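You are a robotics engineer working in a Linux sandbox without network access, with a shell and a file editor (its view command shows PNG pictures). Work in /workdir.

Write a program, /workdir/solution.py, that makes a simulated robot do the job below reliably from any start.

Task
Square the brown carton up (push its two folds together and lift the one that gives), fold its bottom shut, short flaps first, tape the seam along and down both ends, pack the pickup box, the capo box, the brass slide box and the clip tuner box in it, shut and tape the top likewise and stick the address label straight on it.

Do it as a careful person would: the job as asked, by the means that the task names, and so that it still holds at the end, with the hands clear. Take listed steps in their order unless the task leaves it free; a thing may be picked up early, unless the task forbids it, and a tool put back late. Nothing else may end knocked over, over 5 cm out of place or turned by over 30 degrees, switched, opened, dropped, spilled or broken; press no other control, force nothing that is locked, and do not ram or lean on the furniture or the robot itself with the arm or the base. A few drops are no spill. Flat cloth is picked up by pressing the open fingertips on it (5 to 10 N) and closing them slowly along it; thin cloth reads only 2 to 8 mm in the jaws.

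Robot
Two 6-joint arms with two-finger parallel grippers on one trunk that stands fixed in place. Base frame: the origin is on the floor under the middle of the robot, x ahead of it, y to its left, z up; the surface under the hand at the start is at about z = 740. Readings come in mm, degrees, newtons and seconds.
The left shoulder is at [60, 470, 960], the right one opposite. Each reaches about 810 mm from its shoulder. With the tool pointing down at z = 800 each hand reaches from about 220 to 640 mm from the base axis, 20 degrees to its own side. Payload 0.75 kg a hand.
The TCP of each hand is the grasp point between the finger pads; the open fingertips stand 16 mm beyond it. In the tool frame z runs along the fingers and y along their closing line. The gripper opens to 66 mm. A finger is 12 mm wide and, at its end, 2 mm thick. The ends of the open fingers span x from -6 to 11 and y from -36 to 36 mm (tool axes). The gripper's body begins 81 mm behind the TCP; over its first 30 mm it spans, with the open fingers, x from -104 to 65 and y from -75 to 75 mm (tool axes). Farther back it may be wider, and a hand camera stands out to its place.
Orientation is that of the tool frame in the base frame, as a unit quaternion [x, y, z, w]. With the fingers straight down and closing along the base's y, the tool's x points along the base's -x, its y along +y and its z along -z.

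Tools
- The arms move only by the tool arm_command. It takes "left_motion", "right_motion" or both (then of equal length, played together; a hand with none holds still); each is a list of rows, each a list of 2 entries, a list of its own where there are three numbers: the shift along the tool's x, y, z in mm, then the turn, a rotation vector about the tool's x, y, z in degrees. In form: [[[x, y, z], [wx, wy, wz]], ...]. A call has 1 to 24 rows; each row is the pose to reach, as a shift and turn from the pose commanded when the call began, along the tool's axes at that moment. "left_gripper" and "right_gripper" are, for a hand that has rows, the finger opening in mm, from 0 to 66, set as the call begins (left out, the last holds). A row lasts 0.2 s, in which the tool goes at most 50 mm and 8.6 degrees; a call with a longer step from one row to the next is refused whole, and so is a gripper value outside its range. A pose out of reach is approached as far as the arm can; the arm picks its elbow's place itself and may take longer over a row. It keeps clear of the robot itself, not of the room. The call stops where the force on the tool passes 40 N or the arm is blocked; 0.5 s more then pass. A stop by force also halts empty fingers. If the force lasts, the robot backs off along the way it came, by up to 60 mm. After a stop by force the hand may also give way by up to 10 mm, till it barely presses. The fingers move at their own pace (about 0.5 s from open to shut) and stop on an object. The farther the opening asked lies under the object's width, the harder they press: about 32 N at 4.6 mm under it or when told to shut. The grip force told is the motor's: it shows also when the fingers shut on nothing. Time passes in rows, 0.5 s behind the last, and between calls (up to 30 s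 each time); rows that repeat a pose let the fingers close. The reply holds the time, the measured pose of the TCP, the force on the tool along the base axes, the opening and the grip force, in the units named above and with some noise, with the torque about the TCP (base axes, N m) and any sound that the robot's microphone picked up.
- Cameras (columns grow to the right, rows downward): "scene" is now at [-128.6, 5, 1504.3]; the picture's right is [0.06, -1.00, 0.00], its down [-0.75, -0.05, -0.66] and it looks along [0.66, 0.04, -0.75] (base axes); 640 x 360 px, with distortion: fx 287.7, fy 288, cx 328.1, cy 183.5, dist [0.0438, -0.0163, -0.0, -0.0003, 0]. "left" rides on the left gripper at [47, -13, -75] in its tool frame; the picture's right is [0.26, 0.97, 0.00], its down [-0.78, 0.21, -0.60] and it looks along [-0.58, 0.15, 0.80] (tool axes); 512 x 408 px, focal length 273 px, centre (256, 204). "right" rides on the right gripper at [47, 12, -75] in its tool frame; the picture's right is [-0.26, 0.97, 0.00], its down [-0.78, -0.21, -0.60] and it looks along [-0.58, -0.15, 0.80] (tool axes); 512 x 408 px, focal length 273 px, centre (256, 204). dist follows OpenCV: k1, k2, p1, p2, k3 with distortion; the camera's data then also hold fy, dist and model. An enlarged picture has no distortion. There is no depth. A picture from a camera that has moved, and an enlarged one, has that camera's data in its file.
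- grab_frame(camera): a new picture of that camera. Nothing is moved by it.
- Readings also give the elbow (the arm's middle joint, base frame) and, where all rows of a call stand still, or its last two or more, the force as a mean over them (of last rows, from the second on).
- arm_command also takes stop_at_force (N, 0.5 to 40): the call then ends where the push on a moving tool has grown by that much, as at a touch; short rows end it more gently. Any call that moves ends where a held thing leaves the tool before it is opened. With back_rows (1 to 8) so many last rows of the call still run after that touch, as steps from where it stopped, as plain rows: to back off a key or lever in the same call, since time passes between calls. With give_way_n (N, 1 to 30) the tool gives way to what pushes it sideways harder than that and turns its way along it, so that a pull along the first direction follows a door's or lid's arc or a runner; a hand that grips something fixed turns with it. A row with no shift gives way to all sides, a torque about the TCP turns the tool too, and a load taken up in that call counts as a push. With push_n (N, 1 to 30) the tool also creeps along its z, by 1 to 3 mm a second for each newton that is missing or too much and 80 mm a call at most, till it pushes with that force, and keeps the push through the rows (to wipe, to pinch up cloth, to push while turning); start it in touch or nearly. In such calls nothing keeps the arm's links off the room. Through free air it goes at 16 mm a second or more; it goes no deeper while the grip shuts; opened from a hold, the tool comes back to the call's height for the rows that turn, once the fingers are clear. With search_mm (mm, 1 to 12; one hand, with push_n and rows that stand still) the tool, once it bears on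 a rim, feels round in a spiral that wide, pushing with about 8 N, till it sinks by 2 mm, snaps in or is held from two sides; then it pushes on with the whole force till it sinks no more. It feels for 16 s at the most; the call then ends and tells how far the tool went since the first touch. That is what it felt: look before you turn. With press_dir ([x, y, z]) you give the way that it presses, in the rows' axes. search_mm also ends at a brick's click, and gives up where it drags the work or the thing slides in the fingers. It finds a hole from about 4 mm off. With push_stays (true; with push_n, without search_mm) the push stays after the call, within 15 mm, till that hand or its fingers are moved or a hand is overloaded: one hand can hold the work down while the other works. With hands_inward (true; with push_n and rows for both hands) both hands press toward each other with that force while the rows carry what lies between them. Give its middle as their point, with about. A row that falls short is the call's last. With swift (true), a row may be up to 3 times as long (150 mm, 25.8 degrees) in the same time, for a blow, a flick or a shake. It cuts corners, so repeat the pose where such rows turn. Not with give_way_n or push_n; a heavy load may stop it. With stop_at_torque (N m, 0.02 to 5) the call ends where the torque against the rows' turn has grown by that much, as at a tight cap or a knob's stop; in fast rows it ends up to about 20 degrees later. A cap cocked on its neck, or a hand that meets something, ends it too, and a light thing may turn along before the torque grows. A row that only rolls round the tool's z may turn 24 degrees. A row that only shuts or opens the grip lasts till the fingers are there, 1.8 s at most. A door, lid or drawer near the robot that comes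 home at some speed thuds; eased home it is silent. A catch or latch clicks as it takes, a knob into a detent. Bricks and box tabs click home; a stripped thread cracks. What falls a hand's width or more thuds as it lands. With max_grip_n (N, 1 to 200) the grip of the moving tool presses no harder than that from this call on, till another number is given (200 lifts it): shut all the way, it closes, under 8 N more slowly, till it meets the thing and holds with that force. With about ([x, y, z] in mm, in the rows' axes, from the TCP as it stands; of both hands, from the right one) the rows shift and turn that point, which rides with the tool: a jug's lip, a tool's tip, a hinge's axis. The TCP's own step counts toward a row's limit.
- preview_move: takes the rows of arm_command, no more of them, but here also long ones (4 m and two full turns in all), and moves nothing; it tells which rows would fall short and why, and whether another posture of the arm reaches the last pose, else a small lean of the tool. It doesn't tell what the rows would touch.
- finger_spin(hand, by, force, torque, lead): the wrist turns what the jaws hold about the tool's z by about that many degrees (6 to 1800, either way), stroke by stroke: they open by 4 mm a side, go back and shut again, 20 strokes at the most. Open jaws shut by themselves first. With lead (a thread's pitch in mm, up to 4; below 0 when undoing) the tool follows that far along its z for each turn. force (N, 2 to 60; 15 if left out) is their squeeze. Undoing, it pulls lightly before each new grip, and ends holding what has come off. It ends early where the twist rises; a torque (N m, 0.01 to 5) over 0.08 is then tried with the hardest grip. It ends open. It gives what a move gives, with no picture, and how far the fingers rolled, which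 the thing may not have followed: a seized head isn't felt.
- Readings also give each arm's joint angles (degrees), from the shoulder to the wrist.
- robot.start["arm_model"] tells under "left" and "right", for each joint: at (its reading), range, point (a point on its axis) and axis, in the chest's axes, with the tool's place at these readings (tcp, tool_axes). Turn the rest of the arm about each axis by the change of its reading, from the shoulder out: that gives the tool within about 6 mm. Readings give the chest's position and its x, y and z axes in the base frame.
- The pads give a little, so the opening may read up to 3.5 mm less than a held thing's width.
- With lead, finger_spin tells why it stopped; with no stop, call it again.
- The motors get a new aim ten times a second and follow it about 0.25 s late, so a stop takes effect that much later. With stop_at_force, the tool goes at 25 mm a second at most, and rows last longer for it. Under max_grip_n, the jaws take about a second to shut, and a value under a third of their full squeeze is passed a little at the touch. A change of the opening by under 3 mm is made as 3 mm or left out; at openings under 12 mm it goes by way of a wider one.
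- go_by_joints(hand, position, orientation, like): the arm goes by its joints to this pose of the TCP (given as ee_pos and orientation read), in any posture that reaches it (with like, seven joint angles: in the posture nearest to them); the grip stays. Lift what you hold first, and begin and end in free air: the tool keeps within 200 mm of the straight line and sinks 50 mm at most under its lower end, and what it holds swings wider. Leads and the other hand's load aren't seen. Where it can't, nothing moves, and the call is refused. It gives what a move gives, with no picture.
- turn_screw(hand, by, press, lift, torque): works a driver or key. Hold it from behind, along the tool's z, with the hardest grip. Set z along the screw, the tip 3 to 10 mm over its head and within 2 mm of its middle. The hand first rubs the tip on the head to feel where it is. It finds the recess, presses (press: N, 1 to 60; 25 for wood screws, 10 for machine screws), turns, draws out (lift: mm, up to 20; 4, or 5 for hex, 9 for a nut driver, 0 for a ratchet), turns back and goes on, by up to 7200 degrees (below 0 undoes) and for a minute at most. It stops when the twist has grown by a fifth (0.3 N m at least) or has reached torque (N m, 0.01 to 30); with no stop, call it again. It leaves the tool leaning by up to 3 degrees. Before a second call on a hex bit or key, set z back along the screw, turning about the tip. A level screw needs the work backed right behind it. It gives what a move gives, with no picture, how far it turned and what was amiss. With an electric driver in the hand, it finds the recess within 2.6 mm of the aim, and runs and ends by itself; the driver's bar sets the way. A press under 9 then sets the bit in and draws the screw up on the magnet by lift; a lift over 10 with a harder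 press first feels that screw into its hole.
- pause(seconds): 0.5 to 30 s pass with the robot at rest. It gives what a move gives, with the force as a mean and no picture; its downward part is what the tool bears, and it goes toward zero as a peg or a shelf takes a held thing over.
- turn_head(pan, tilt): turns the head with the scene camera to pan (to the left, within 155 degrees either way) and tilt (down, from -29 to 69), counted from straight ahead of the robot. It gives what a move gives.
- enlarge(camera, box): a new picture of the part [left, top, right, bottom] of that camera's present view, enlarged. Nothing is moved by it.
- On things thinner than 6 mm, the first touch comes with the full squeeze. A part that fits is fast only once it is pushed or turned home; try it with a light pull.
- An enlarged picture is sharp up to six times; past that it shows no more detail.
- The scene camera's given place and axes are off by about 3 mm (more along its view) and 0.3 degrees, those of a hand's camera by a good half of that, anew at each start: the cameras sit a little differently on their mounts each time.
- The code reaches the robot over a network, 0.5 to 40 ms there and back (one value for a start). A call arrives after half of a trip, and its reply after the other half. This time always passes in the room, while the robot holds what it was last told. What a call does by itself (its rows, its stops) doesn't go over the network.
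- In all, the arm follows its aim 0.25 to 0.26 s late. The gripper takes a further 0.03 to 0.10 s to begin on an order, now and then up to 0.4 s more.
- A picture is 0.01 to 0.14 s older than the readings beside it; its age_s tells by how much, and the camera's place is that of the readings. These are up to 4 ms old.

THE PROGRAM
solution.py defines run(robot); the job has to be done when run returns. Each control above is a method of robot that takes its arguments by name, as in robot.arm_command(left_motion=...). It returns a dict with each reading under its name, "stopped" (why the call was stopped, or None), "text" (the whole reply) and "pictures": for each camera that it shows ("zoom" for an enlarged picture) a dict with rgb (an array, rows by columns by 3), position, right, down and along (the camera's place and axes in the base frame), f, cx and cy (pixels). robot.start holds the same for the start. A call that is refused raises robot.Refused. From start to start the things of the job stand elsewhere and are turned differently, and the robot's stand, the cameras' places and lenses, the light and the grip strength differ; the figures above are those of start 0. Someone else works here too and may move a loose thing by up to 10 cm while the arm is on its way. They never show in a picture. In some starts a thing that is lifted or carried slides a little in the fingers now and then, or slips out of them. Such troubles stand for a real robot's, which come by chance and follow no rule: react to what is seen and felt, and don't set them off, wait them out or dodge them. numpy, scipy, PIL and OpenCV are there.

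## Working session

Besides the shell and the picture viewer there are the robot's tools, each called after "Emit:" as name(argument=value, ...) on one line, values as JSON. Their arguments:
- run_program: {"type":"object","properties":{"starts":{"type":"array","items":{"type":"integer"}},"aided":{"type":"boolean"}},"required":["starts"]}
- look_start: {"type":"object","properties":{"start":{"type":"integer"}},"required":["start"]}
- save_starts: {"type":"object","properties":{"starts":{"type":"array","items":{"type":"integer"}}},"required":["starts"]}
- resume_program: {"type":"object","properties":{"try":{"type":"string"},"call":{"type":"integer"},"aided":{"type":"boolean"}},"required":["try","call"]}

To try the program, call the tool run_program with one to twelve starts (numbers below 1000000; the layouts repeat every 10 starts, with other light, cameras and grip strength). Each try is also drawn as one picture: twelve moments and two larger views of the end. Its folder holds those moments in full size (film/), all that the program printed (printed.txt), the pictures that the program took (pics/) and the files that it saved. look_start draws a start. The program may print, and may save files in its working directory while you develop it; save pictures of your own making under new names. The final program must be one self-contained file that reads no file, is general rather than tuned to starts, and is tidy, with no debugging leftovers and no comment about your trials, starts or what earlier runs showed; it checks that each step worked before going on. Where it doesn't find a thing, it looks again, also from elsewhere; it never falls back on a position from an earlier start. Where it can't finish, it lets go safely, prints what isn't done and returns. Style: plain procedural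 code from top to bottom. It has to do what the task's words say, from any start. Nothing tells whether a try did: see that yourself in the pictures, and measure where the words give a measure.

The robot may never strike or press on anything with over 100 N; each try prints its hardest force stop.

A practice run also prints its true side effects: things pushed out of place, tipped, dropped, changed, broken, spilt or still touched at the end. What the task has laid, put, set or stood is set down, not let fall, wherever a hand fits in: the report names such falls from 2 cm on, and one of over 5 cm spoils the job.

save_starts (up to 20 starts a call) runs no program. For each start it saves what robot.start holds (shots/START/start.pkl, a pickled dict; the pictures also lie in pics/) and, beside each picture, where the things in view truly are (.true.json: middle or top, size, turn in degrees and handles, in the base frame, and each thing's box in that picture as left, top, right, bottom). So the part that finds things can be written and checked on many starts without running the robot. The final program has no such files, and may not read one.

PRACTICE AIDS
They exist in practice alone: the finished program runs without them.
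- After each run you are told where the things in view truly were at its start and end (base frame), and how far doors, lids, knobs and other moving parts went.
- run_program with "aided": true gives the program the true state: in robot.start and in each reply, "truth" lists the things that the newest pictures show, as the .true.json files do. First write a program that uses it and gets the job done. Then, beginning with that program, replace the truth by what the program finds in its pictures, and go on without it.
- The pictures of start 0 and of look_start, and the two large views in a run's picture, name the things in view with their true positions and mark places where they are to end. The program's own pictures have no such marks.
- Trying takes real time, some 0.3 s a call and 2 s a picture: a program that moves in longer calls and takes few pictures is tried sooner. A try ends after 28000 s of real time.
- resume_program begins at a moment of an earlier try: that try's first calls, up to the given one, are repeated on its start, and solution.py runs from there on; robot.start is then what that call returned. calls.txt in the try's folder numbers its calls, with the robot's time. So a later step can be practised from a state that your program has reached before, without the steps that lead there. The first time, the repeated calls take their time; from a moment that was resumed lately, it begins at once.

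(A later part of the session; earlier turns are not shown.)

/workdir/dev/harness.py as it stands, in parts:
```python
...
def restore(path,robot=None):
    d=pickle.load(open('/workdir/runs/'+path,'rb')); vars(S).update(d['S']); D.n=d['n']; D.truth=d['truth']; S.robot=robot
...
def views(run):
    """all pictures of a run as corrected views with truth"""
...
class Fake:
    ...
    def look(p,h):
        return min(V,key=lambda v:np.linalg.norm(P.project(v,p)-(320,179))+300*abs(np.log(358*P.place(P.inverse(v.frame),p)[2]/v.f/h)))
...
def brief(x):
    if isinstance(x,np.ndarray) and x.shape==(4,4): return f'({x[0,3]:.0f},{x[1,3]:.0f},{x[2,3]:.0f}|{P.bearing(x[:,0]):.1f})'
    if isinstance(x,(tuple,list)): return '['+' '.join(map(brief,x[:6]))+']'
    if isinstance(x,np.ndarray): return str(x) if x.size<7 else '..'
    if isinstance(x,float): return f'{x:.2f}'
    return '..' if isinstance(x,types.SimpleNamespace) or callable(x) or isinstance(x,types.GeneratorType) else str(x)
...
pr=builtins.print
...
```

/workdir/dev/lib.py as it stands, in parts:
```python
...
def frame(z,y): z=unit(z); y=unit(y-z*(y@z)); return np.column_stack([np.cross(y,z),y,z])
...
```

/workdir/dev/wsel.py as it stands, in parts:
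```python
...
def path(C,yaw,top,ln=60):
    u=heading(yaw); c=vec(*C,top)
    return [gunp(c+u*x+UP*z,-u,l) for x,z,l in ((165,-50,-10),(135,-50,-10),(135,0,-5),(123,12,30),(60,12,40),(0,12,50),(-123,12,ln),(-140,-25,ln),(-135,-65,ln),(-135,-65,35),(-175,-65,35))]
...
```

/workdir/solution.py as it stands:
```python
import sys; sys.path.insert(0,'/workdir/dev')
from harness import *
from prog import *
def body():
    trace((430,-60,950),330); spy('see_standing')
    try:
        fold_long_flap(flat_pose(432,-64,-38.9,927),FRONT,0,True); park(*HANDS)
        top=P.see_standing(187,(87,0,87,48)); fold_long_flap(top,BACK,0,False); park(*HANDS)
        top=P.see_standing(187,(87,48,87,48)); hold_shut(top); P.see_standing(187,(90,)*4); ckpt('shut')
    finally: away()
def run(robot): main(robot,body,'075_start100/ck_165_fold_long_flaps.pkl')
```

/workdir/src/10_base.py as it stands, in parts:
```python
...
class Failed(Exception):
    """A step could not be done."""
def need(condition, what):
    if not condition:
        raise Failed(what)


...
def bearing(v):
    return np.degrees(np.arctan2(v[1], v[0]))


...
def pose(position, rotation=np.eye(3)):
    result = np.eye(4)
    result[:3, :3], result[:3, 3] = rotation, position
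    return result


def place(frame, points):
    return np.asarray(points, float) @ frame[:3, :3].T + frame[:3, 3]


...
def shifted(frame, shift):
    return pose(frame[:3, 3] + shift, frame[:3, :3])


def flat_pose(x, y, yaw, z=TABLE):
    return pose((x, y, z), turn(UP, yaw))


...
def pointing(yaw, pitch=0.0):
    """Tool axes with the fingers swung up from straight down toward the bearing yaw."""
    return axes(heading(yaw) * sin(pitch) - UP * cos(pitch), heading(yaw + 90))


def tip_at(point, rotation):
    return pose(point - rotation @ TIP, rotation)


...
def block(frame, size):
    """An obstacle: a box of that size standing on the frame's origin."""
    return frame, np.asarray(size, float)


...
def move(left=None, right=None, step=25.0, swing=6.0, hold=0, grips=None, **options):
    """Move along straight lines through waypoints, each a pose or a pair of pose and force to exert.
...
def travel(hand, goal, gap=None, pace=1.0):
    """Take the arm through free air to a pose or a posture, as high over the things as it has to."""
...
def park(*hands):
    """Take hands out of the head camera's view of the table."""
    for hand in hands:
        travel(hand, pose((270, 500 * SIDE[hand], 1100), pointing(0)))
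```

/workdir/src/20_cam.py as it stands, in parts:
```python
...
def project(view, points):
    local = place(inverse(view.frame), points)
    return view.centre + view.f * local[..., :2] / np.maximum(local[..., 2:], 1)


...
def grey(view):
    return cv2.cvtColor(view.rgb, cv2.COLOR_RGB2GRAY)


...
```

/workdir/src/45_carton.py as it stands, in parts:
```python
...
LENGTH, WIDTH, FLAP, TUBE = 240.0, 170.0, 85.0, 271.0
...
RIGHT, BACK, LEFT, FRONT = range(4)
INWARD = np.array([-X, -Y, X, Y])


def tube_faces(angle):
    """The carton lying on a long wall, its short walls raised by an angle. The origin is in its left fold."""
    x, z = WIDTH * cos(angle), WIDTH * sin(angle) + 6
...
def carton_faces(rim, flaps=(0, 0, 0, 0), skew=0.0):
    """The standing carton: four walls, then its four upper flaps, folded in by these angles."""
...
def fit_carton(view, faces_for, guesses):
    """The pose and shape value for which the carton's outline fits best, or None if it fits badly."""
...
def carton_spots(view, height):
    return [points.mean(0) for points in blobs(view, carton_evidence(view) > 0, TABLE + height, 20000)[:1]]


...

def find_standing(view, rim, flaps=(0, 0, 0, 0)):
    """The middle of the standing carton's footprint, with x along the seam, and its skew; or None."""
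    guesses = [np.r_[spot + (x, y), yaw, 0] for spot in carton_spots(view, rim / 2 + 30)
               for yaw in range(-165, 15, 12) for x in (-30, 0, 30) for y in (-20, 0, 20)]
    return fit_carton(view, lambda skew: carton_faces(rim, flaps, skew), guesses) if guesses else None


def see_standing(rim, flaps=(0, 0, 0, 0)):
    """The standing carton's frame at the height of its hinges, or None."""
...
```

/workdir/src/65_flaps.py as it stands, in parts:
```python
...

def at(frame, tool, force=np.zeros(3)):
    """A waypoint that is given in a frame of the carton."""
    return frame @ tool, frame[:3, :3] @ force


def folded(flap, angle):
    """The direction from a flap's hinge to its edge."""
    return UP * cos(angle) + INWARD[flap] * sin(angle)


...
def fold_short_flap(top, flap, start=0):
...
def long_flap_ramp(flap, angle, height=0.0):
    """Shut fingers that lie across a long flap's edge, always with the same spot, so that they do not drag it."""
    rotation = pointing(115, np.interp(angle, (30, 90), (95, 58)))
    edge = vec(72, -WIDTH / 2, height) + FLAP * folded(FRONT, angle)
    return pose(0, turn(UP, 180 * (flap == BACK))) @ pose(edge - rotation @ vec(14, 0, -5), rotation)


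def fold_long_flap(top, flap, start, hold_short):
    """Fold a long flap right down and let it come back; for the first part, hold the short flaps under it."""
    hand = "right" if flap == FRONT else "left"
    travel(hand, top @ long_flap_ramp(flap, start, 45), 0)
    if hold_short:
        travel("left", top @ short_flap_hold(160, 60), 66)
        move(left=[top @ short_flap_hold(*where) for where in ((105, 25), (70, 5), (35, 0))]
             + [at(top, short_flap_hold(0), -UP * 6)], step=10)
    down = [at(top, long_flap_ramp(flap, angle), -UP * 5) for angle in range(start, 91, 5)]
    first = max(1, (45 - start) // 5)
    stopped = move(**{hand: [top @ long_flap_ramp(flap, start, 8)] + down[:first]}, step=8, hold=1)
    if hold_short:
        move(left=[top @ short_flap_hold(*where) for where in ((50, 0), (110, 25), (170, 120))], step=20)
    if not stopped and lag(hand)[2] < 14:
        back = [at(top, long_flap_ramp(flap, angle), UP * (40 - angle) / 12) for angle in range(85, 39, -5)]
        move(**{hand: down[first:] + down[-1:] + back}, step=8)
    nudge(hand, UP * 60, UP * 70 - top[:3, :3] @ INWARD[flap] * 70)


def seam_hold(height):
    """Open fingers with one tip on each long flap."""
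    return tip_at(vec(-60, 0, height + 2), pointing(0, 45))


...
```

View /workdir/tmp/a.png

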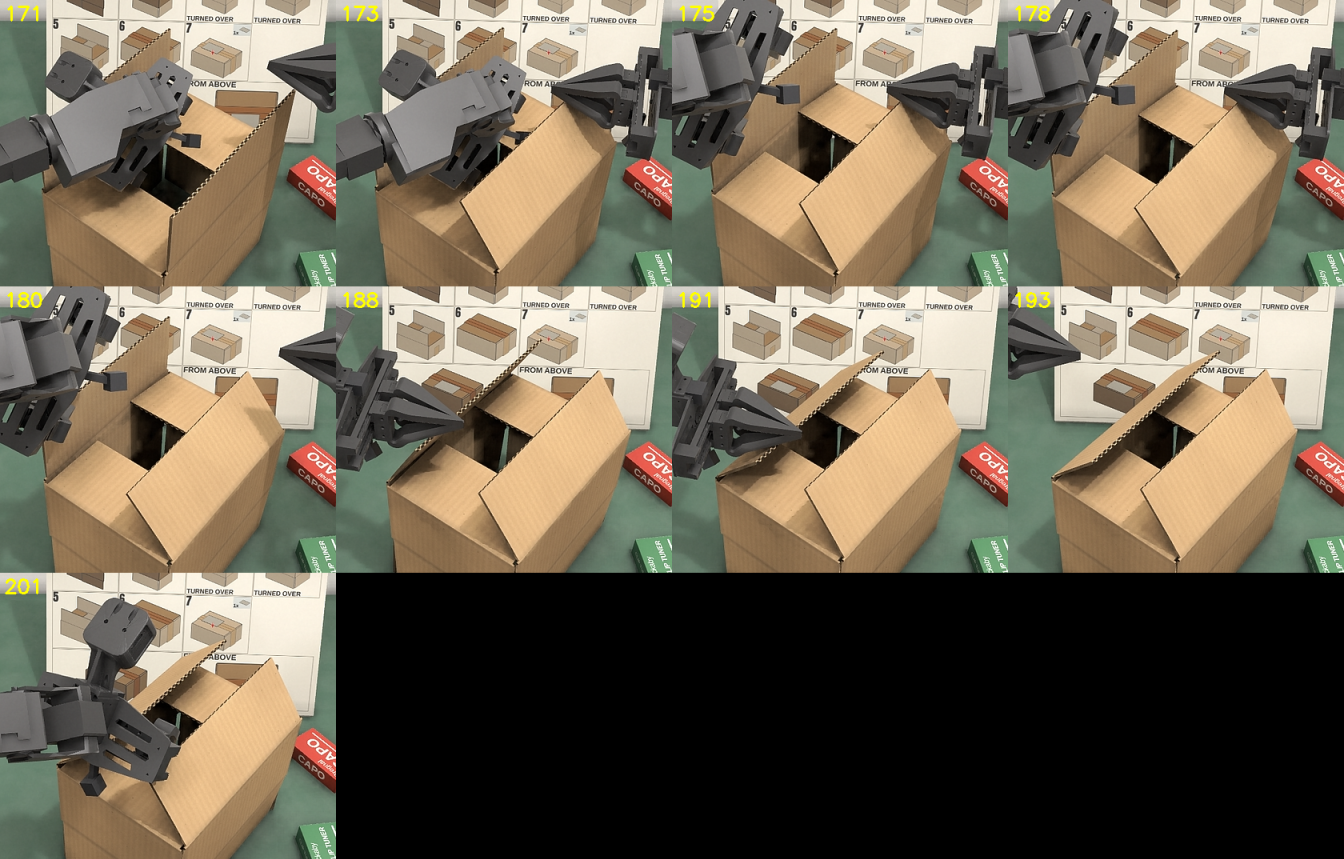

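```bash
cd /workdir; python3 - <<'E'
p='src/65_flaps.py'; s=open(p).read()
a=s.index('def seam_hold')
s=s[:a]+'''def on_flap(flap, angle, along):
    """The point of a long flap that a fingertip follows as it presses the flap down."""
    return X * along - INWARD[flap] * WIDTH / 2 + 58 * folded(flap, angle) + 2 * folded(flap, angle - 90)


def seam_hold(angle, height=0.0):
    """Open fingers with one tip on the back flap; when that is down, the other is on the front flap."""
    return tip_at(on_flap(BACK, angle, -60) + vec(0, -28, height), pointing(0, 45))


def hold_shut(top):
    """Press both long flaps down, and leave the left hand on them."""
    front = {angle: tip_at(on_flap(FRONT, angle, 60), pointing(115, 42)) for angle in range(30, 91, 10)}
    travel("right", top @ shifted(front[30], vec(0, -15, 55)), 0)
    travel("left", top @ seam_hold(30, 55), 56)
    move(right=[at(top, front[angle], UP * (30 - angle) / 10) for angle in front], step=8, hold=1)
    move(left=[at(top, seam_hold(angle), UP * (30 - angle) / 7) for angle in front], step=8, hold=1)
    move(left=at(top, seam_hold(90), -UP * 11), right=top @ shifted(front[90], vec(0, -10, 50)), step=8)
    S.busy.add("left")
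    S.blocks["carton"] = block(flat_pose(*top[:2, 3], bearing(top[:, 0])), (LENGTH + 6, WIDTH + 6, top[2, 3] - TABLE + 5))
    park("right")


def shut_flaps(rim):
    """Fold the short flaps, then the long ones, looking after each one; the left hand ends holding them shut."""
    for _ in range(10):
        park(*HANDS)
        top, angles = see_flaps(rim)
        short = min(RIGHT, LEFT, key=lambda flap: angles[flap] > 45)
        if angles[short] < 45:
            fold_short_flap(top, short, int(max(angles[short] - 5, 0)))
        elif angles[FRONT] < 32:
            fold_long_flap(top, FRONT, int(angles[FRONT]), hold_short=True)
        elif angles[BACK] < 32:
            fold_long_flap(top, BACK, int(angles[BACK]), hold_short=False)
        else:
            hold_shut(top)
            return
    raise Failed("the flaps could not be shut")
'''
s=s.replace("np.interp(angle, (30, 90), (95, 58))","np.interp(angle, (30, 90), (95, 66))")
s=s.replace("down = [at(top, long_flap_ramp(flap, angle), -UP * 5) for angle in range(start, 91, 5)]","down = [at(top, long_flap_ramp(flap, angle), -UP * (5 + angle / 40)) for angle in [*range(start, 90, 5), 93]]")
open(p,'w').write(s)
p='src/45_carton.py'; s=open(p).read()
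s+='''

def hidden(view, points, faces):
    """Which of the points lie behind one of the faces, which are parallelograms."""
    eye = view.frame[:3, 3]
    behind = np.zeros(len(points), bool)
    for a, b, _, d in faces:
        s, t, depth = np.linalg.solve(np.column_stack([b - a, d - a, a - eye]) + 1e-6, (points - eye).T)
        behind |= (depth < -1.01) & (0 < s / -depth) & (s / -depth < 1) & (0 < t / -depth) & (t / -depth < 1)
    return behind


def flap_angles(view, footprint, rim, skew):
    """How far each flap is folded in, told by where its three free edges show best in the picture."""
    light = np.log(cv2.GaussianBlur(grey(view).astype(np.float32), (0, 0), 0.8) + 20)
    slope = np.hypot(cv2.Sobel(light, -1, 1, 0), cv2.Sobel(light, -1, 0, 1))
    edges = cv2.GaussianBlur(np.minimum(cv2.dilate(slope, np.ones((3, 3))), 0.5), (0, 0), 1.5)

    def merit(angles):
        faces = place(footprint, carton_faces(rim, angles, skew))
        points = np.vstack([np.linspace(faces[4:, k], faces[4:, (k + 1) % 4], count).reshape(-1, 3)
                            for k, count in ((1, 8), (2, 20), (3, 8))])
        pixels = project(view, points[~hidden(view, points, faces)]).astype(np.float32)
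        return (cv2.remap(edges, pixels[None], None, cv2.INTER_LINEAR) - 0.25).sum()

    best = max(vec((0, 0, 0, 0), (60, 0, 60, 0), (87, 0, 87, 45), (87, 45, 87, 45)), key=merit)
    for flap in (FRONT, BACK, LEFT, RIGHT) * 2:
        best = max((np.where(np.arange(4) == flap, angle, best) for angle in range(-30, 100, 2)), key=merit)
    return best


def see_flaps(rim):
    """The standing carton's frame at the height of its hinges, and how far its flaps are folded in."""
    view = look(vec(S.work[0, 3], -40, TABLE + rim / 2 + 40), 480)
    angles = vec(30, 20, 30, 20)
    for _ in range(2):
        footprint, skew, _ = find_standing(view, rim, angles)
        angles = flap_angles(view, footprint, rim, skew)
    return footprint @ pose(UP * rim), angles
'''
open(p,'w').write(s)
E
cat > tmp/t1.py <<'E'
import sys; sys.path.insert(0,'/workdir/dev')
from harness import *
from prog import *
restore('075_start100/ck_165_fold_long_flaps.pkl')
ims=[]
for run,ns in (('075_start100',(149,157,165)),('082_start100',(184,197)),('081_start100',(186,)),('078_start100',(169,))):
  for v in views(run):
    if v.n not in ns: continue
    t=time.time(); tr=[v.truth.get(k+' bottom flap',{}).get('now') for k in ('right','back','left','front')]
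    res=[]
    for a in ((0,0,0,0),(60,0,60,0),(87,0,87,45),(87,45,87,45)):
        f=find_standing(v,187,a); res.append(brief(f)+str(flap_angles(v,f[0],187,f[1])) if f else None)
    pr(v.n,tr,round(time.time()-t,1)); [pr('    ',r) for r in res]
E
python3 tmp/t1.py
```

```text
149 [None, None, None, 1.2] 1.4
     [(433,-68,740|-37.2) 8.03 0.99][0. 0. 0. 2.]
     None
     None
     None
157 [None, None, None, 1.2] 1.7
     [(435,-70,740|-39.7) 3.69 0.92][64.  0.  0.  0.]
     [(435,-71,740|-38.7) 2.87 0.98][64.  0.  0.  0.]
     [(435,-71,740|-38.7) 2.60 0.96][64. -2.  0.  2.]
     None
165 [None, None, None, 1.0] 1.8
     [(431,-64,740|-39.5) 3.47 0.91][64.  0. 62.  0.]
     [(432,-64,740|-38.9) 2.92 0.99][64.  0. 64.  0.]
     [(431,-65,740|-38.9) 2.53 0.98][64.  0. 62.  0.]
     None
184 [None, None, None, 43.2] 1.5
     None
     [(424,-61,740|-37.0) 3.61 0.98][88.  0. 86. 42.]
     [(424,-61,740|-37.4) 3.40 0.99][88.  0. 88. 44.]
     None
197 [None, None, None, 37.5] 1.4
     None
     None
     None
     [(425,-64,740|-39.0) 1.30 0.99][86. 44. 84. 38.]
186 [85.6, 6.3, 88.7, 48.4] 1.8
     None
     [(387,-148,740|-18.8) -0.58 0.93][88.  4. 86. 54.]
     [(384,-144,740|-17.1) 3.32 0.96][86.  6. 82. 50.]
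     [(387,-142,740|-15.4) 2.28 0.96][46.  8. 84. 46.]
169 [61.8, -20.3, 61.3, -1.8] 1.6
     [(381,-121,740|-140.5) -25.67 0.93][ 46.   2. -18.  56.]
     [(428,-143,740|-40.6) 2.72 0.94][ 60. -24.  50.  -2.]
     None
     None
```

```bash
cd /workdir; python3 - <<'E'
p='src/45_carton.py'; s=open(p).read()
a=s.index('def find_standing'); b=s.index('def hidden'); c=s.index('def see_flaps')
s=s[:a]+'''def find_standing(view, rim, flaps):
    """The middle of the standing carton's footprint, with x along the seam, and its skew; or None."""
    guesses = [np.r_[spot + (x, y), yaw, 0] for spot in carton_spots(view, rim / 2 + 30)
               for yaw in range(-150, 30, 12) for x in (-30, 0, 30) for y in (-20, 0, 20)]
    return fit_carton(view, lambda skew: carton_faces(rim, flaps, skew), guesses) if guesses else None


'''+s[b:c]+'''def see_standing(rim, stages=STAGES):
    """The standing carton's frame at the height of its hinges and its flaps' angles, or None."""
    view = look(vec(S.work[0, 3], -50, TABLE + rim / 2 + 40), 500)
    fits = [(find_standing(view, rim, flaps), flaps) for flaps in stages]
    found, flaps = max(fits, key=lambda fit: fit[0][2] if fit[0] else 0)
    if found is None:
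        return None
    if flaps is not SHUT:
        flaps = flap_angles(view, found[0], rim, found[1])
        found = find_standing(view, rim, flaps) or found
    lean = max(0, -FLAP * sin(flaps.min()))
    S.blocks["carton"] = block(found[0], (LENGTH + 6 + 2 * lean, WIDTH + 6 + 2 * lean, rim + FLAP * cos(flaps.min()) + 3))
    return found[0] @ pose(UP * rim), flaps
'''
s=s.replace("    best = max(vec((0, 0, 0, 0), (60, 0, 60, 0), (87, 0, 87, 45), (87, 45, 87, 45)), key=merit)","    best = max(STAGES, key=merit)")
s=s.replace("INWARD = np.array([-X, -Y, X, Y])\n","INWARD = np.array([-X, -Y, X, Y])\n# How far the flaps stand folded in at the stages of shutting them.\nOPEN, SHUT = vec(0, 0, 0, 0), vec(90, 90, 90, 90)\nSTAGES = (OPEN, vec(60, 0, 60, 0), vec(87, 0, 87, 45), vec(87, 45, 87, 45), SHUT)\n")
open(p,'w').write(s)
p='src/65_flaps.py'; s=open(p).read()
s=s.replace('''        top, angles = see_flaps(rim)
''','''        top, angles = see_carton(rim)
''')
s=s.replace('''def at(frame''','''def see_carton(rim, stages=STAGES):
    seen = see_standing(rim, stages) or see_standing(rim)
    need(seen is not None, "the carton is no longer standing where it can be seen")
    return seen


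def at(frame''')
open(p,'w').write(s)
E
grep -n "def getgun" -B12 -A62 dev/lib.py | cut -c1-220; for r in 050 052 053 054; do echo "#### $r"; sed -n 3,40p runs/${r}_start0/solution.py | cut -c1-250; done; cat dev/exp_flip.py
```

```text
263-    As=list(range(0,end+1,5))
264-    P,Q=plan(h,[pose(0,25)]+[pose(a) for a in As],flip=False)
265-    jmove(h,[ikp(h,P[0][0]+A(0,0,40)-unit(sl)*60,P[0][1]),Q[0]],**{h[0]+'g':0})
266-    goto(**{h:P[0]}); off=g.cmd[h][0]-P[0][0]-3*up; rep('ready',[h]); look()
267-    way=[lean(h,(p[0]+off,p[1]),-up*V+d*1.5) for p in P[1:]]
268-    i=0
269-    for s in list(stops)+[end]:
270-        j=As.index(s)+1
271-        if j>i: move(**{h:way[i:j]},step=8,hold=1); rep(str(s),[h]); look()
272-        i=j
273-    move(**{h:[sh(h,up*60),sh(h,up*160-unit(sl)*50)]},step=15); look()
274-GRIP=(A(-188,33.6,0),tool(180,-42))
275:def getgun():
276-    G=(A(516,-443,769)+Rz(5)@A(141.5,-50.5,0),Rz(5)); g.mem['gun0']=G; jmove('right',[ikp('right',A(300,-450,1100),tool(0))],rg=66)
277-    P=comp(G,(GRIP[0],Rz(3)@GRIP[1])); q=ikp('right',*P)
278-    qa=ikp('right',P[0]+up*90,P[1]); qa[3:]=q[3:]
279-    qb=ikp('right',P[0]+up*200,P[1]); qb[3:]=q[3:]
280-    jmove('right',[qb,qa]); goto(right=(P[0]+up*35,P[1])); goto(right=P,step=10)
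281-    move(rg=0,hold=5); jmove('right',[qa,qb],step=3); g.mem['grip']=GRIP
282-def regrip():
283-    if 'red tape gun' not in g.truth: snap()
284-    if 'red tape gun' not in g.truth: print('no gun',list(g.truth)); return
285-    G=gun_pose(comp(meas('right'),inv(g.mem['grip']))[1]); g.mem['grip']=comp(inv(G),meas('right')); return G
286-def gunp(S,d,ln,F=None):
287-    P=comp((S,gunR(d,ln)),g.mem['grip'])
288-    return P if F is None else lean('right',P,F+up*5.5,at=inv(g.mem['grip'])[0])
289-def gunrep(C,u,tag=''):
290-    if 'red tape gun' not in g.truth: print('   no gun',tag); return
291-    G=gun_pose(comp(meas('right'),inv(g.mem['grip']))[1]); v=np.cross(up,u); X=G[0]-C; a=-G[1][:,0]
292-    print(f'  [{g.n}] {tag} roller',A(X@u,X@v,X[2]),'lean',round(np.degrees(np.arctan2(-a@u,a[2]))),'axle',round(np.degrees(np.arcsin(G[1][2,2]))),round(np.degrees(np.arcsin(G[1][:,2]@u))),'F',np.array(g.r['right_for
293-def reach(h,poses,gap,high=60):
294-    """go over the first pose and settle there; returns the offset to add to later poses"""
295-    P,Q=plan(h,poses,flip=False)
296-    jmove(h,[ikp(h,P[0][0]+up*high,P[0][1]),Q[0]],**{h[0]+'g':gap}); goto(**{h:P[0]})
297-    return g.cmd[h][0]-P[0][0]-3*up
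298-def arcpt(Hg,d,a,rho): return Hg+rho*(up*np.cos(np.radians(a))+d*np.sin(np.radians(a)))
299-def putgun():
300-    G=g.mem['gun0']; P=comp(G,g.mem['grip']); P=(P[0],Rz(8)@P[1]); q=ikp('right',*P)
301-    qa=ikp('right',P[0]+up*90,P[1]); qa[3:]=q[3:]
302-    qb=ikp('right',P[0]+up*220,P[1]); qb[3:]=q[3:]
303-    jmove('right',[qb,qa],step=4); goto(right=(P[0]+up*35,P[1]),n=1); move(right=sh('right',-up*30),step=8,hold=1); move(rg=66,hold=3); move(right=sh('right',up*30)); jmove('right',[qa,qb])
304-def press(h,d,F,to=None,n=8,**kw):
305-    """push along d with F; the creep is added to the commanded pose from the readings"""
306-    R=g.cmd[h][1]
307-    return move(**{h:to or g.cmd[h]},hold=n,push_n=F,press_dir=(R.T@d).tolist(),**kw)
308-def near_ik(h,p,R):
309-    q=qnow(h); c=[ikp(h,p,R,s) for s in (1,-1)]; c=[q+(x-q+180)%360-180 for x in c]
310-    return min(c,key=lambda x:abs(x-q).sum())
311-def sync(h): jgo(h,*meas(h),like=g.r[h+'_joint angles'])
312-def padp(C,yaw,a,al,h,half=124,F=0):
313-    u=hz(yaw); s=1 if h=='left' else -1; d=rotv(u,a)@-up
314-    z=s*u*np.cos(np.radians(al))+d*np.sin(np.radians(al)); x=-unit(d-z*(d@z))
315-    P=tip(C-s*u*(half+3),np.column_stack([x,np.cross(z,x),z]))
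316-    return lean(h,P,s*u*F+up*.6) if F else P
317-def padp(C,az,a,al,h,out=0,F=0):
318-    e=hz(az); s=1 if h=='left' else -1; d=rotv(e,a)@-up; side=rotv(e,a-180)@np.cross(up,e)
319-    z=s*e*np.cos(np.radians(al))+d*np.sin(np.radians(al)); x=-unit(d-z*(d@z))
320-    P=tip(C-s*e*(128+out)-s*8.6*side,np.column_stack([x,np.cross(z,x),z]))
321-    return lean(h,P,s*e*F+up*.6) if F else P
#### 050
def look(tag=''):
    zoom(A(440,-140,930),130); gunrep(C,u,tag); flaps()
def run(robot):
    global C,u
    init(robot,'/workdir/runs/048_start0/ck_top.pkl'); C,u=g.mem['C']; v=np.cross(up,u); look()
    off=A(7.2,-1.2,-3.7)-v*17
    def P(x,z,ln,F): p,R=gunp(C+u*x+up*z,-u,ln,F); return (p+off,R)
    move(right=[sh('right',up*20),P(115,25,30,0*u),P(115,12,30,-6*up)],step=10,hold=1); look('back')
    move(right=P(115,12,30,-13*up),step=8,hold=1); look('hard')
    move(right=P(80,12,30,-13*up),step=8,hold=1); look('80')
    move(left=[sh('left',up*30-u*30),sh('left',up*60-u*150+v*100)]); look('left gone'); ckpt('free')
    move(right=P(40,12,45,-13*up),step=8,turn=3,hold=1); look('40')
    move(right=P(0,12,60,-13*up),step=8,turn=3,hold=1); look('0')
    move(right=P(-40,12,70,-13*up),step=8,turn=3,hold=1); look('-40')
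#### 052
def look(tag=''):
    zoom(A(320,-60,920),150); gunrep(C,u,tag); flaps()
def run(robot):
    global C,u
    init(robot,'/workdir/runs/050_start0/ck_free.pkl'); C,u=g.mem['C']; look(); C,u,v=geo(); C[2]=928; v=np.cross(up,u); g.mem['C']=(C,u)
    off=A(7.2,-1.2,-3.7)-v*19
    def P(x,z,ln,F): p,R=gunp(C+u*x+up*z,-u,ln,F); return (p+off,R)
    move(right=[P(20,12,45,-13*up),P(-105,12,55,-13*up)],step=10,turn=3,hold=1); look('end')
    R=tool(-90,45); o=reach('left',[tip(C+20*u+55*v+up*40,R)],0)
    move(left=lean('left',tip(C+20*u+55*v+o,R),-12*up),step=10,hold=1); look('anchor'); rep('',['left']); ckpt('anchor')
    move(right=P(-122,12,58,-11*up),step=6,hold=1); look('edge')
    move(right=[P(-122-12*np.sin(a),12*np.cos(a),60,9*(u*np.sin(a)-up*np.cos(a))+np.sin(2*a)*(-u-up)*4) for a in np.radians([30,60,90])],step=5,hold=1); look('round')
    move(right=P(-134,-55,60,8*u),step=6,hold=1); look('down'); ckpt('down')
    for l in (45,35,25): move(right=P(-134,-55,l,8*u),turn=3,hold=1); look(str(l))
    move(right=P(-160,-70,25,0*u),step=10,hold=1); look('out')
    move(right=P(-200,0,25,0*u),step=10,hold=1); look('out2')
#### 053
def look(tag=''):
    zoom(A(320,-60,920),150); gunrep(C,u,tag); flaps()
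def run(robot):
    global C,u
    init(robot,'/workdir/runs/052_start0/ck_anchor.pkl'); C,u=g.mem['C']; look(); C,u,v=geo(); C[2]=928; v=np.cross(up,u); g.mem['C']=(C,u)
    off=A(7.2,-1.2,-3.7)-v*19
    def P(x,z,ln,F): p,R=gunp(C+u*x+up*z,-u,ln,F); return (p+off,R)
    move(right=[P(-122,12,58,-10*up),P(-134,0,60,-3*up),P(-134,-25,60,0*up)],step=6,hold=1); look('edge')
    for F in (2,4,6,8): move(right=P(-134,-25,60,F*u),step=5,hold=1); look('F%d'%F)
    move(right=P(-134,-65,60,8*u),step=6,hold=1); look('down'); ckpt('down')
    for l in (45,35,25): move(right=P(-134,-65,l,6*u),turn=3,hold=1); look(str(l))
    move(right=P(-160,-70,25,0*u),step=10,hold=1); look('out')
    move(right=P(-200,50,25,0*u),step=10,hold=1); look('out2')
    move(right=sh('right',A(0,-250,60)),step=20,hold=1); look('away')
#### 054
def look(tag=''):
    zoom(A(320,-60,920),150); gunrep(C,u,tag); flaps()
def run(robot):
    global C,u
    init(robot,'/workdir/runs/052_start0/ck_anchor.pkl'); C,u=g.mem['C']; look(); C,u,v=geo(); C[2]=928; v=np.cross(up,u); g.mem['C']=(C,u)
    off=A(7.2,-1.2,-3.7)-v*24
    def P(x,z,ln,F): p,R=gunp(C+u*x+up*z,-u,ln,F); return (p+off,R)
    move(right=[P(-122,12,58,-10*up),P(-134,0,60,-3*up),P(-134,-25,60,0*up)],step=6,hold=1); move(left=sh('left',-up*20)); look('edge'); rep(); ckpt('edge')
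    move(right=P(-134,-25,60,4*u),step=5,hold=1); look('F4')
    for F in (2,3,4,5,7):
        r=press('right',u,F); rep(str(F),['right']); look('F%d'%F)
    print(r['text'])
    press('right',u,7,sh('right',-up*35),n=1,step=5); look('down')
import sys; sys.path.insert(0,'/workdir/dev')
from lib import *
def look(tag='',w=150):
    zoom(A(340,-60,900),w); gunrep(C,u,tag); flaps()
def run(robot):
    global C,u
    init(robot,'/workdir/runs/054_start0/ck_edge.pkl'); C,u=g.mem['C']; v=np.cross(up,u)
    off=A(7.2,-1.2,-3.7)-v*24
    def P(x,z,ln,F): p,R=gunp(C+u*x+up*z,-u,ln,F); return (p+off,R)
    move(right=P(-134,-25,70,3*u),step=5,turn=3,hold=1); look('F3')
    press('right',u,5,n=10); look('pressed')
    press('right',u,5,sh('right',-up*40),n=2,step=4); look('down')
    S=comp(g.cmd['right'],inv(g.mem['grip']))[0]
    for l in (45,35,25):
        r=move(right=gunp(S,-u,l),turn=3,hold=1)
        if 'snap' in r.get('heard',''): break
    move(right=[sh('right',-u*60),sh('right',-u*60+up*130)],step=15); sync('right'); move(right=sh('right',A(30,-250,20))); look('away')
    move(left=[sh('left',up*80),sh('left',up*130+A(-60,200,0))]); look()
    putgun(); look('',260); ckpt('taped')
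    C,u,v=geo(); az=T('brown carton')['yaw']-36; C[2]=928-60
    w=lambda *a,**k:{h:padp(*a,h=h,**k) for h in H}
    for h in H:
        P,Q=plan(h,[padp(C+up*100,az,180,-35,h,out=60)],flip=False); jmove(h,[ikp(h,A(300,330 if h=='left' else -400,1100),tool(0)),Q[0]],**{h[0]+'g':50})
    goto(**w(C,az,180,-35,out=45),step=15); look('',260); rep()
    off={h:g.cmd[h][0]-padp(C,az,180,-35,h,out=45)[0] for h in H}; print(off)
    def go(ws,**k): both([{h:(x[h][0]+off[h],x[h][1]) for h in H} for x in ws],**k)
    go([w(C,az,180,-35),w(C,az,180,-35,F=8)],step=6,hold=2); rep('sq'); look('',260)
    Cm=A(420,-30,950); go([w(C+up*60,az,180,-35,F=8)],step=10,hold=1); rep('up'); look('',260); C+=up*60
    go([w(C+(Cm-C)*t,az+(-85-az)*t,180,-35+20*t,F=8) for t in np.linspace(0,1,5)],step=15,turn=4); rep('yaw'); look('',260)
    for r in ((180,90),(90,0)): go([w(Cm,-85,a,15*np.cos(np.radians(a)),F=8) for a in np.linspace(*r,10)],step=15,turn=6); rep('roll'); look('',260)
    C1=A(440,-30,800); go([w(Cm+(C1-Cm)*t,-85,0,15+30*min(1,t*1.5),F=8) for t in np.linspace(0,1,8)],step=10,turn=4,hold=2); rep('down'); look('',260)
    go([w(C1,-85,0,45,out=40),w(C1+up*100,-85,0,45,out=80)],step=10); look('',260); ckpt('flipped')
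```

```bash
cd /workdir; for r in 047 048; do echo "#### $r"; sed -n 3,40p runs/${r}_start0/solution.py | cut -c1-250; grep roller runs/${r}_start0/out.txt | cut -c1-140; done; echo; head -32 runs/055_start0/out.txt | cut -c1-150; grep -n "def gunR" -A4 dev/*.py; ls -d runs/055_start0/pics/* | head -30 | xargs -n1 basename | tr '\n' ' '; ls runs/048_start0/pics runs/047_start0/pics| tr '\n' ' '
```

```text
#### 047
def look(): zoom(A(430,-140,940),260); flaps()
def run(robot):
    init(robot,'/workdir/runs/045_start0/ck_shut.pkl'); look()
    C,u,v=geo(); C[2]=928; g.mem['C']=(C,u)
    getgun(); look(); ckpt('gun')
    S=C+u*(122+12+25)-up*50
    P,Q=plan('right',[gunp(S+up*60+u*20,-u,0),gunp(S,-u,-10)],flip=False)
    jmove('right',[Q[0]]); goto(right=P[1]); look(); regrip(); gunrep(C,u); goto(right=gunp(S,-u,-10)); look(); gunrep(C,u); ckpt('start')
  [217]  roller [168.3  -2.  -71.4] lean -5 axle -2 3 F [-11.3  -2.1  -8.1]
  [221]  roller [161.3   4.8 -48.8] lean -11 axle 0 -3 F [-1.3 -0.4 -3.6]
#### 048
def look(tag=''):
    zoom(A(480,-170,930),150); gunrep(C,u,tag); flaps(); print('      ',[k for k in g.truth if 'flap' not in k and 'wall' not in k])
def run(robot):
    global C,u
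    init(robot,'/workdir/runs/047_start0/ck_start.pkl'); C,u=g.mem['C']; v=np.cross(up,u); look(); snap('right')
    off=g.cmd['right'][0]-gunp(C+u*159-up*50,-u,-10,0*u)[0]; print('off',off)
    def P(x,z,ln,F): p,R=gunp(C+u*x+up*z,-u,ln,F); return (p+off,R)
    move(right=P(134,-50,-10,-6*u),step=8,hold=2); look('touch'); snap('right')
    move(right=P(134,-10,-10,-6*u),step=8,hold=1); look('up'); snap('right')
    move(right=[P(122+12*np.cos(a),12*np.sin(a),-10+np.degrees(a)/2,-6*(u*np.cos(a)+up*np.sin(a))) for a in np.radians([0,30,60,90])],step=8,turn=4,hold=1); look('edge'); snap('right')
    move(right=P(70,12,35,-6*up),step=8,hold=1); look('top'); snap('right'); ckpt('top')
  [223]  roller [161.3   4.8 -48.8] lean -11 axle 0 -3 F [-1.3 -0.4 -3.6]
  [226] touch roller [137.7   7.6 -58.2] lean -11 axle 0 -4 F [17.1 -2.1 -1. ]
  [229] up roller [137.4   8.2 -25.8] lean -11 axle -1 -3 F [ 4.3 -4.5 -9. ]
  [232] edge roller [125.8  14.5  12. ] lean 36 axle -3 2 F [7.7 5.5 0. ]
  [235] top roller [69.1 19.6 14.2] lean 36 axle -4 2 F [ 3.9  2.9 -1.4]

  [266] F3 roller [-136.2    2.4  -14.3] lean 71 axle -3 5 F [  3.1 -10.   -3.1]
   T bbf=90 rbf=90 fbf=90 lbf=90 rw=88 | [342.0, -180.0, 876.0] -36.0 90
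  NOTE heard : rip
  [268] pressed roller [-136.1    4.4  -23.5] lean 70 axle -3 6 F [-5.9 14.6 -6.6]
   T bbf=90 rbf=90 fbf=90 lbf=90 rw=88 | [342.0, -180.0, 876.0] -36.0 90
  NOTE heard : rip
  [270] down roller [-136.8    5.6  -57.2] lean 68 axle -4 7 F [-5.9  4.4 -1. ]
   T bbf=90 rbf=90 fbf=90 lbf=90 rw=88 | [342.0, -181.0, 876.0] -36.0 90
  NOTE heard : snap
  [275] away roller [  -4.6 -177.8   84.6] lean 40 axle -5 3 F [-0.7  4.2 -0.8]
   T bbf=90 rbf=90 fbf=90 lbf=90 rw=88 | [343.0, -182.0, 876.0] -36.0 90
  [277]  roller [  -2.8 -179.    85. ] lean 40 axle -5 2 F [ 0.8  5.5 -0.9]
   T lbf=90 bbf=90 fbf=90 rbf=90 | [343.0, -181.0, 876.0] -36.0 90
  [287]  roller [ 393.6 -117.1 -159. ] lean 90 axle 90 0 F [-0.4  1.6 -4.4]
   T lbf=90 bbf=90 fbf=90 rbf=90 | [343.0, -181.0, 876.0] -36.0 90
CKPT taped 287
plan left 20.0 [ 48.2   2.2 121.3  79.   19.7 -92.5] [ 48.2   2.2 121.3  79.   19.7 -92.5]
plan right 36.0 [   1.5   24.7   88.1   51.8   89.6 -117.8] [   1.5   24.7   88.1   51.8   89.6 -117.8]
  [296]  roller [ 392.3 -116.9  -99. ] lean 90 axle 90 0 F [ 1.2 -0.4 -0.3]
   T rw=88 lbf=90 rbf=90 bbf=90 | [343.0, -181.0, 876.0] -36.0 90
[296]  | l p[328.4  60.5 873.1] e[ 5.8 -0.1 -5.9] r[0.4 0.1 0.4] F[ 4.3 -3.4 -2.4] gap49.9 | r p[ 460.3 -288.4  874.1] e[ -1.6  -3.9 -10.1] r[-0.6  1.
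{'left': array([-7. ,  0.2,  1.9]), 'right': array([0.8, 3.9, 7.1])}
[297] sq | l p[338.   18.6 875.7] e[  5.5   8.7 -10.6] r[1.7 0.1 0.6] F[-5.1 12.2  4.3] gap50.5 | r p[ 447.6 -246.5  872. ] e[ 10.1 -23.3 -14.7] r[-1.
   no gun 
   T rw=88 lbf=90 rbf=90 bbf=90 fbf=90 | [335.0, -177.0, 877.0] -39.0 90
[299] up | l p[336.9  19.1 921.4] e[  4.8   7.7 -23.2] r[2.4 1.2 0.7] F[-2.2  9.1 -4.2] gap50.5 | r p[ 446.  -246.5  926.8] e[  8.5 -23.4 -20.2] r[-1.
   no gun 
   T rw=88 lbf=90 rbf=90 bbf=90 fbf=90 | [335.0, -176.0, 930.0] -39.0 92
[301] yaw | l p[388.6 106.8 955.5] e[ 6.4  5.6 -4. ] r[0.6 0.2 1.1] F[-4.1  7.6  4.4] gap50.8 | r p[ 445.7 -176.1  948.5] e[ 15.5 -23.6 -15.2] r[-1.6 
   no gun 
   T rw=88 lbf=90 rbf=90 bbf=90 fbf=90 | [347.0, -82.0, 958.0] -51.0 88
[303] roll | l p[404.5 110.7 959.2] e[14.4  8.3 -3.4] r[ 0.2 -0.3  1.6] F[2.8 4.3 1.6] gap50.2 | r p[ 430.3 -167.6  931.7] e[  8.5 -12.7 -17.9] r[-1.4
dev/lib.py:141:def gunR(d,lean):
dev/lib.py-142-    X=-(up*np.cos(np.radians(lean))+d*np.sin(np.radians(lean))); Z=np.cross(up,d); return np.column_stack([X,np.cross(Z,X),Z])
dev/lib.py-143-def comp(a,b): return (a[0]+a[1]@b[0],a[1]@b[1])
dev/lib.py-144-def inv(a): return (-a[1].T@a[0],a[1].T)
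dev/lib.py-145-def gun_true():
322_zoom.json 322_zoom.png 324_scene.json 324_scene.png 325_zoom.json 325_zoom.png 327_zoom.json 327_zoom.png 329_zoom.json 329_zoom.png 334_zoom.json 334_zoom.png 337_zoom.json 337_zoom.png 348_zoom.json 348_zoom.png 358_zoom.json 358_zoom.png 360_zoom.json 360_zoom.png 362_zoom.json 362_zoom.png 365_zoom.json 365_zoom.png 367_zoom.json 367_zoom.png 369_zoom.json 369_zoom.png 372_zoom.json 372_zoom.png runs/047_start0/pics: 244_zoom.json 244_zoom.png 245_scene.json 245_scene.png 246_zoom.json 246_zoom.png 259_zoom.json 259_zoom.png 266_zoom.json 266_zoom.png 270_zoom.json 270_zoom.png  runs/048_start0/pics: 271_zoom.json 271_zoom.png 272_scene.json 272_scene.png 273_zoom.json 273_zoom.png 274_right.json 274_right.png 276_zoom.json 276_zoom.png 277_right.json 277_right.png 279_zoom.json 279_zoom.png 280_right.json 280_right.png 282_zoom.json 282_zoom.png 283_right.json 283_right.png 285_zoom.json 285_zoom.png 286_right.json 286_right.png 
```

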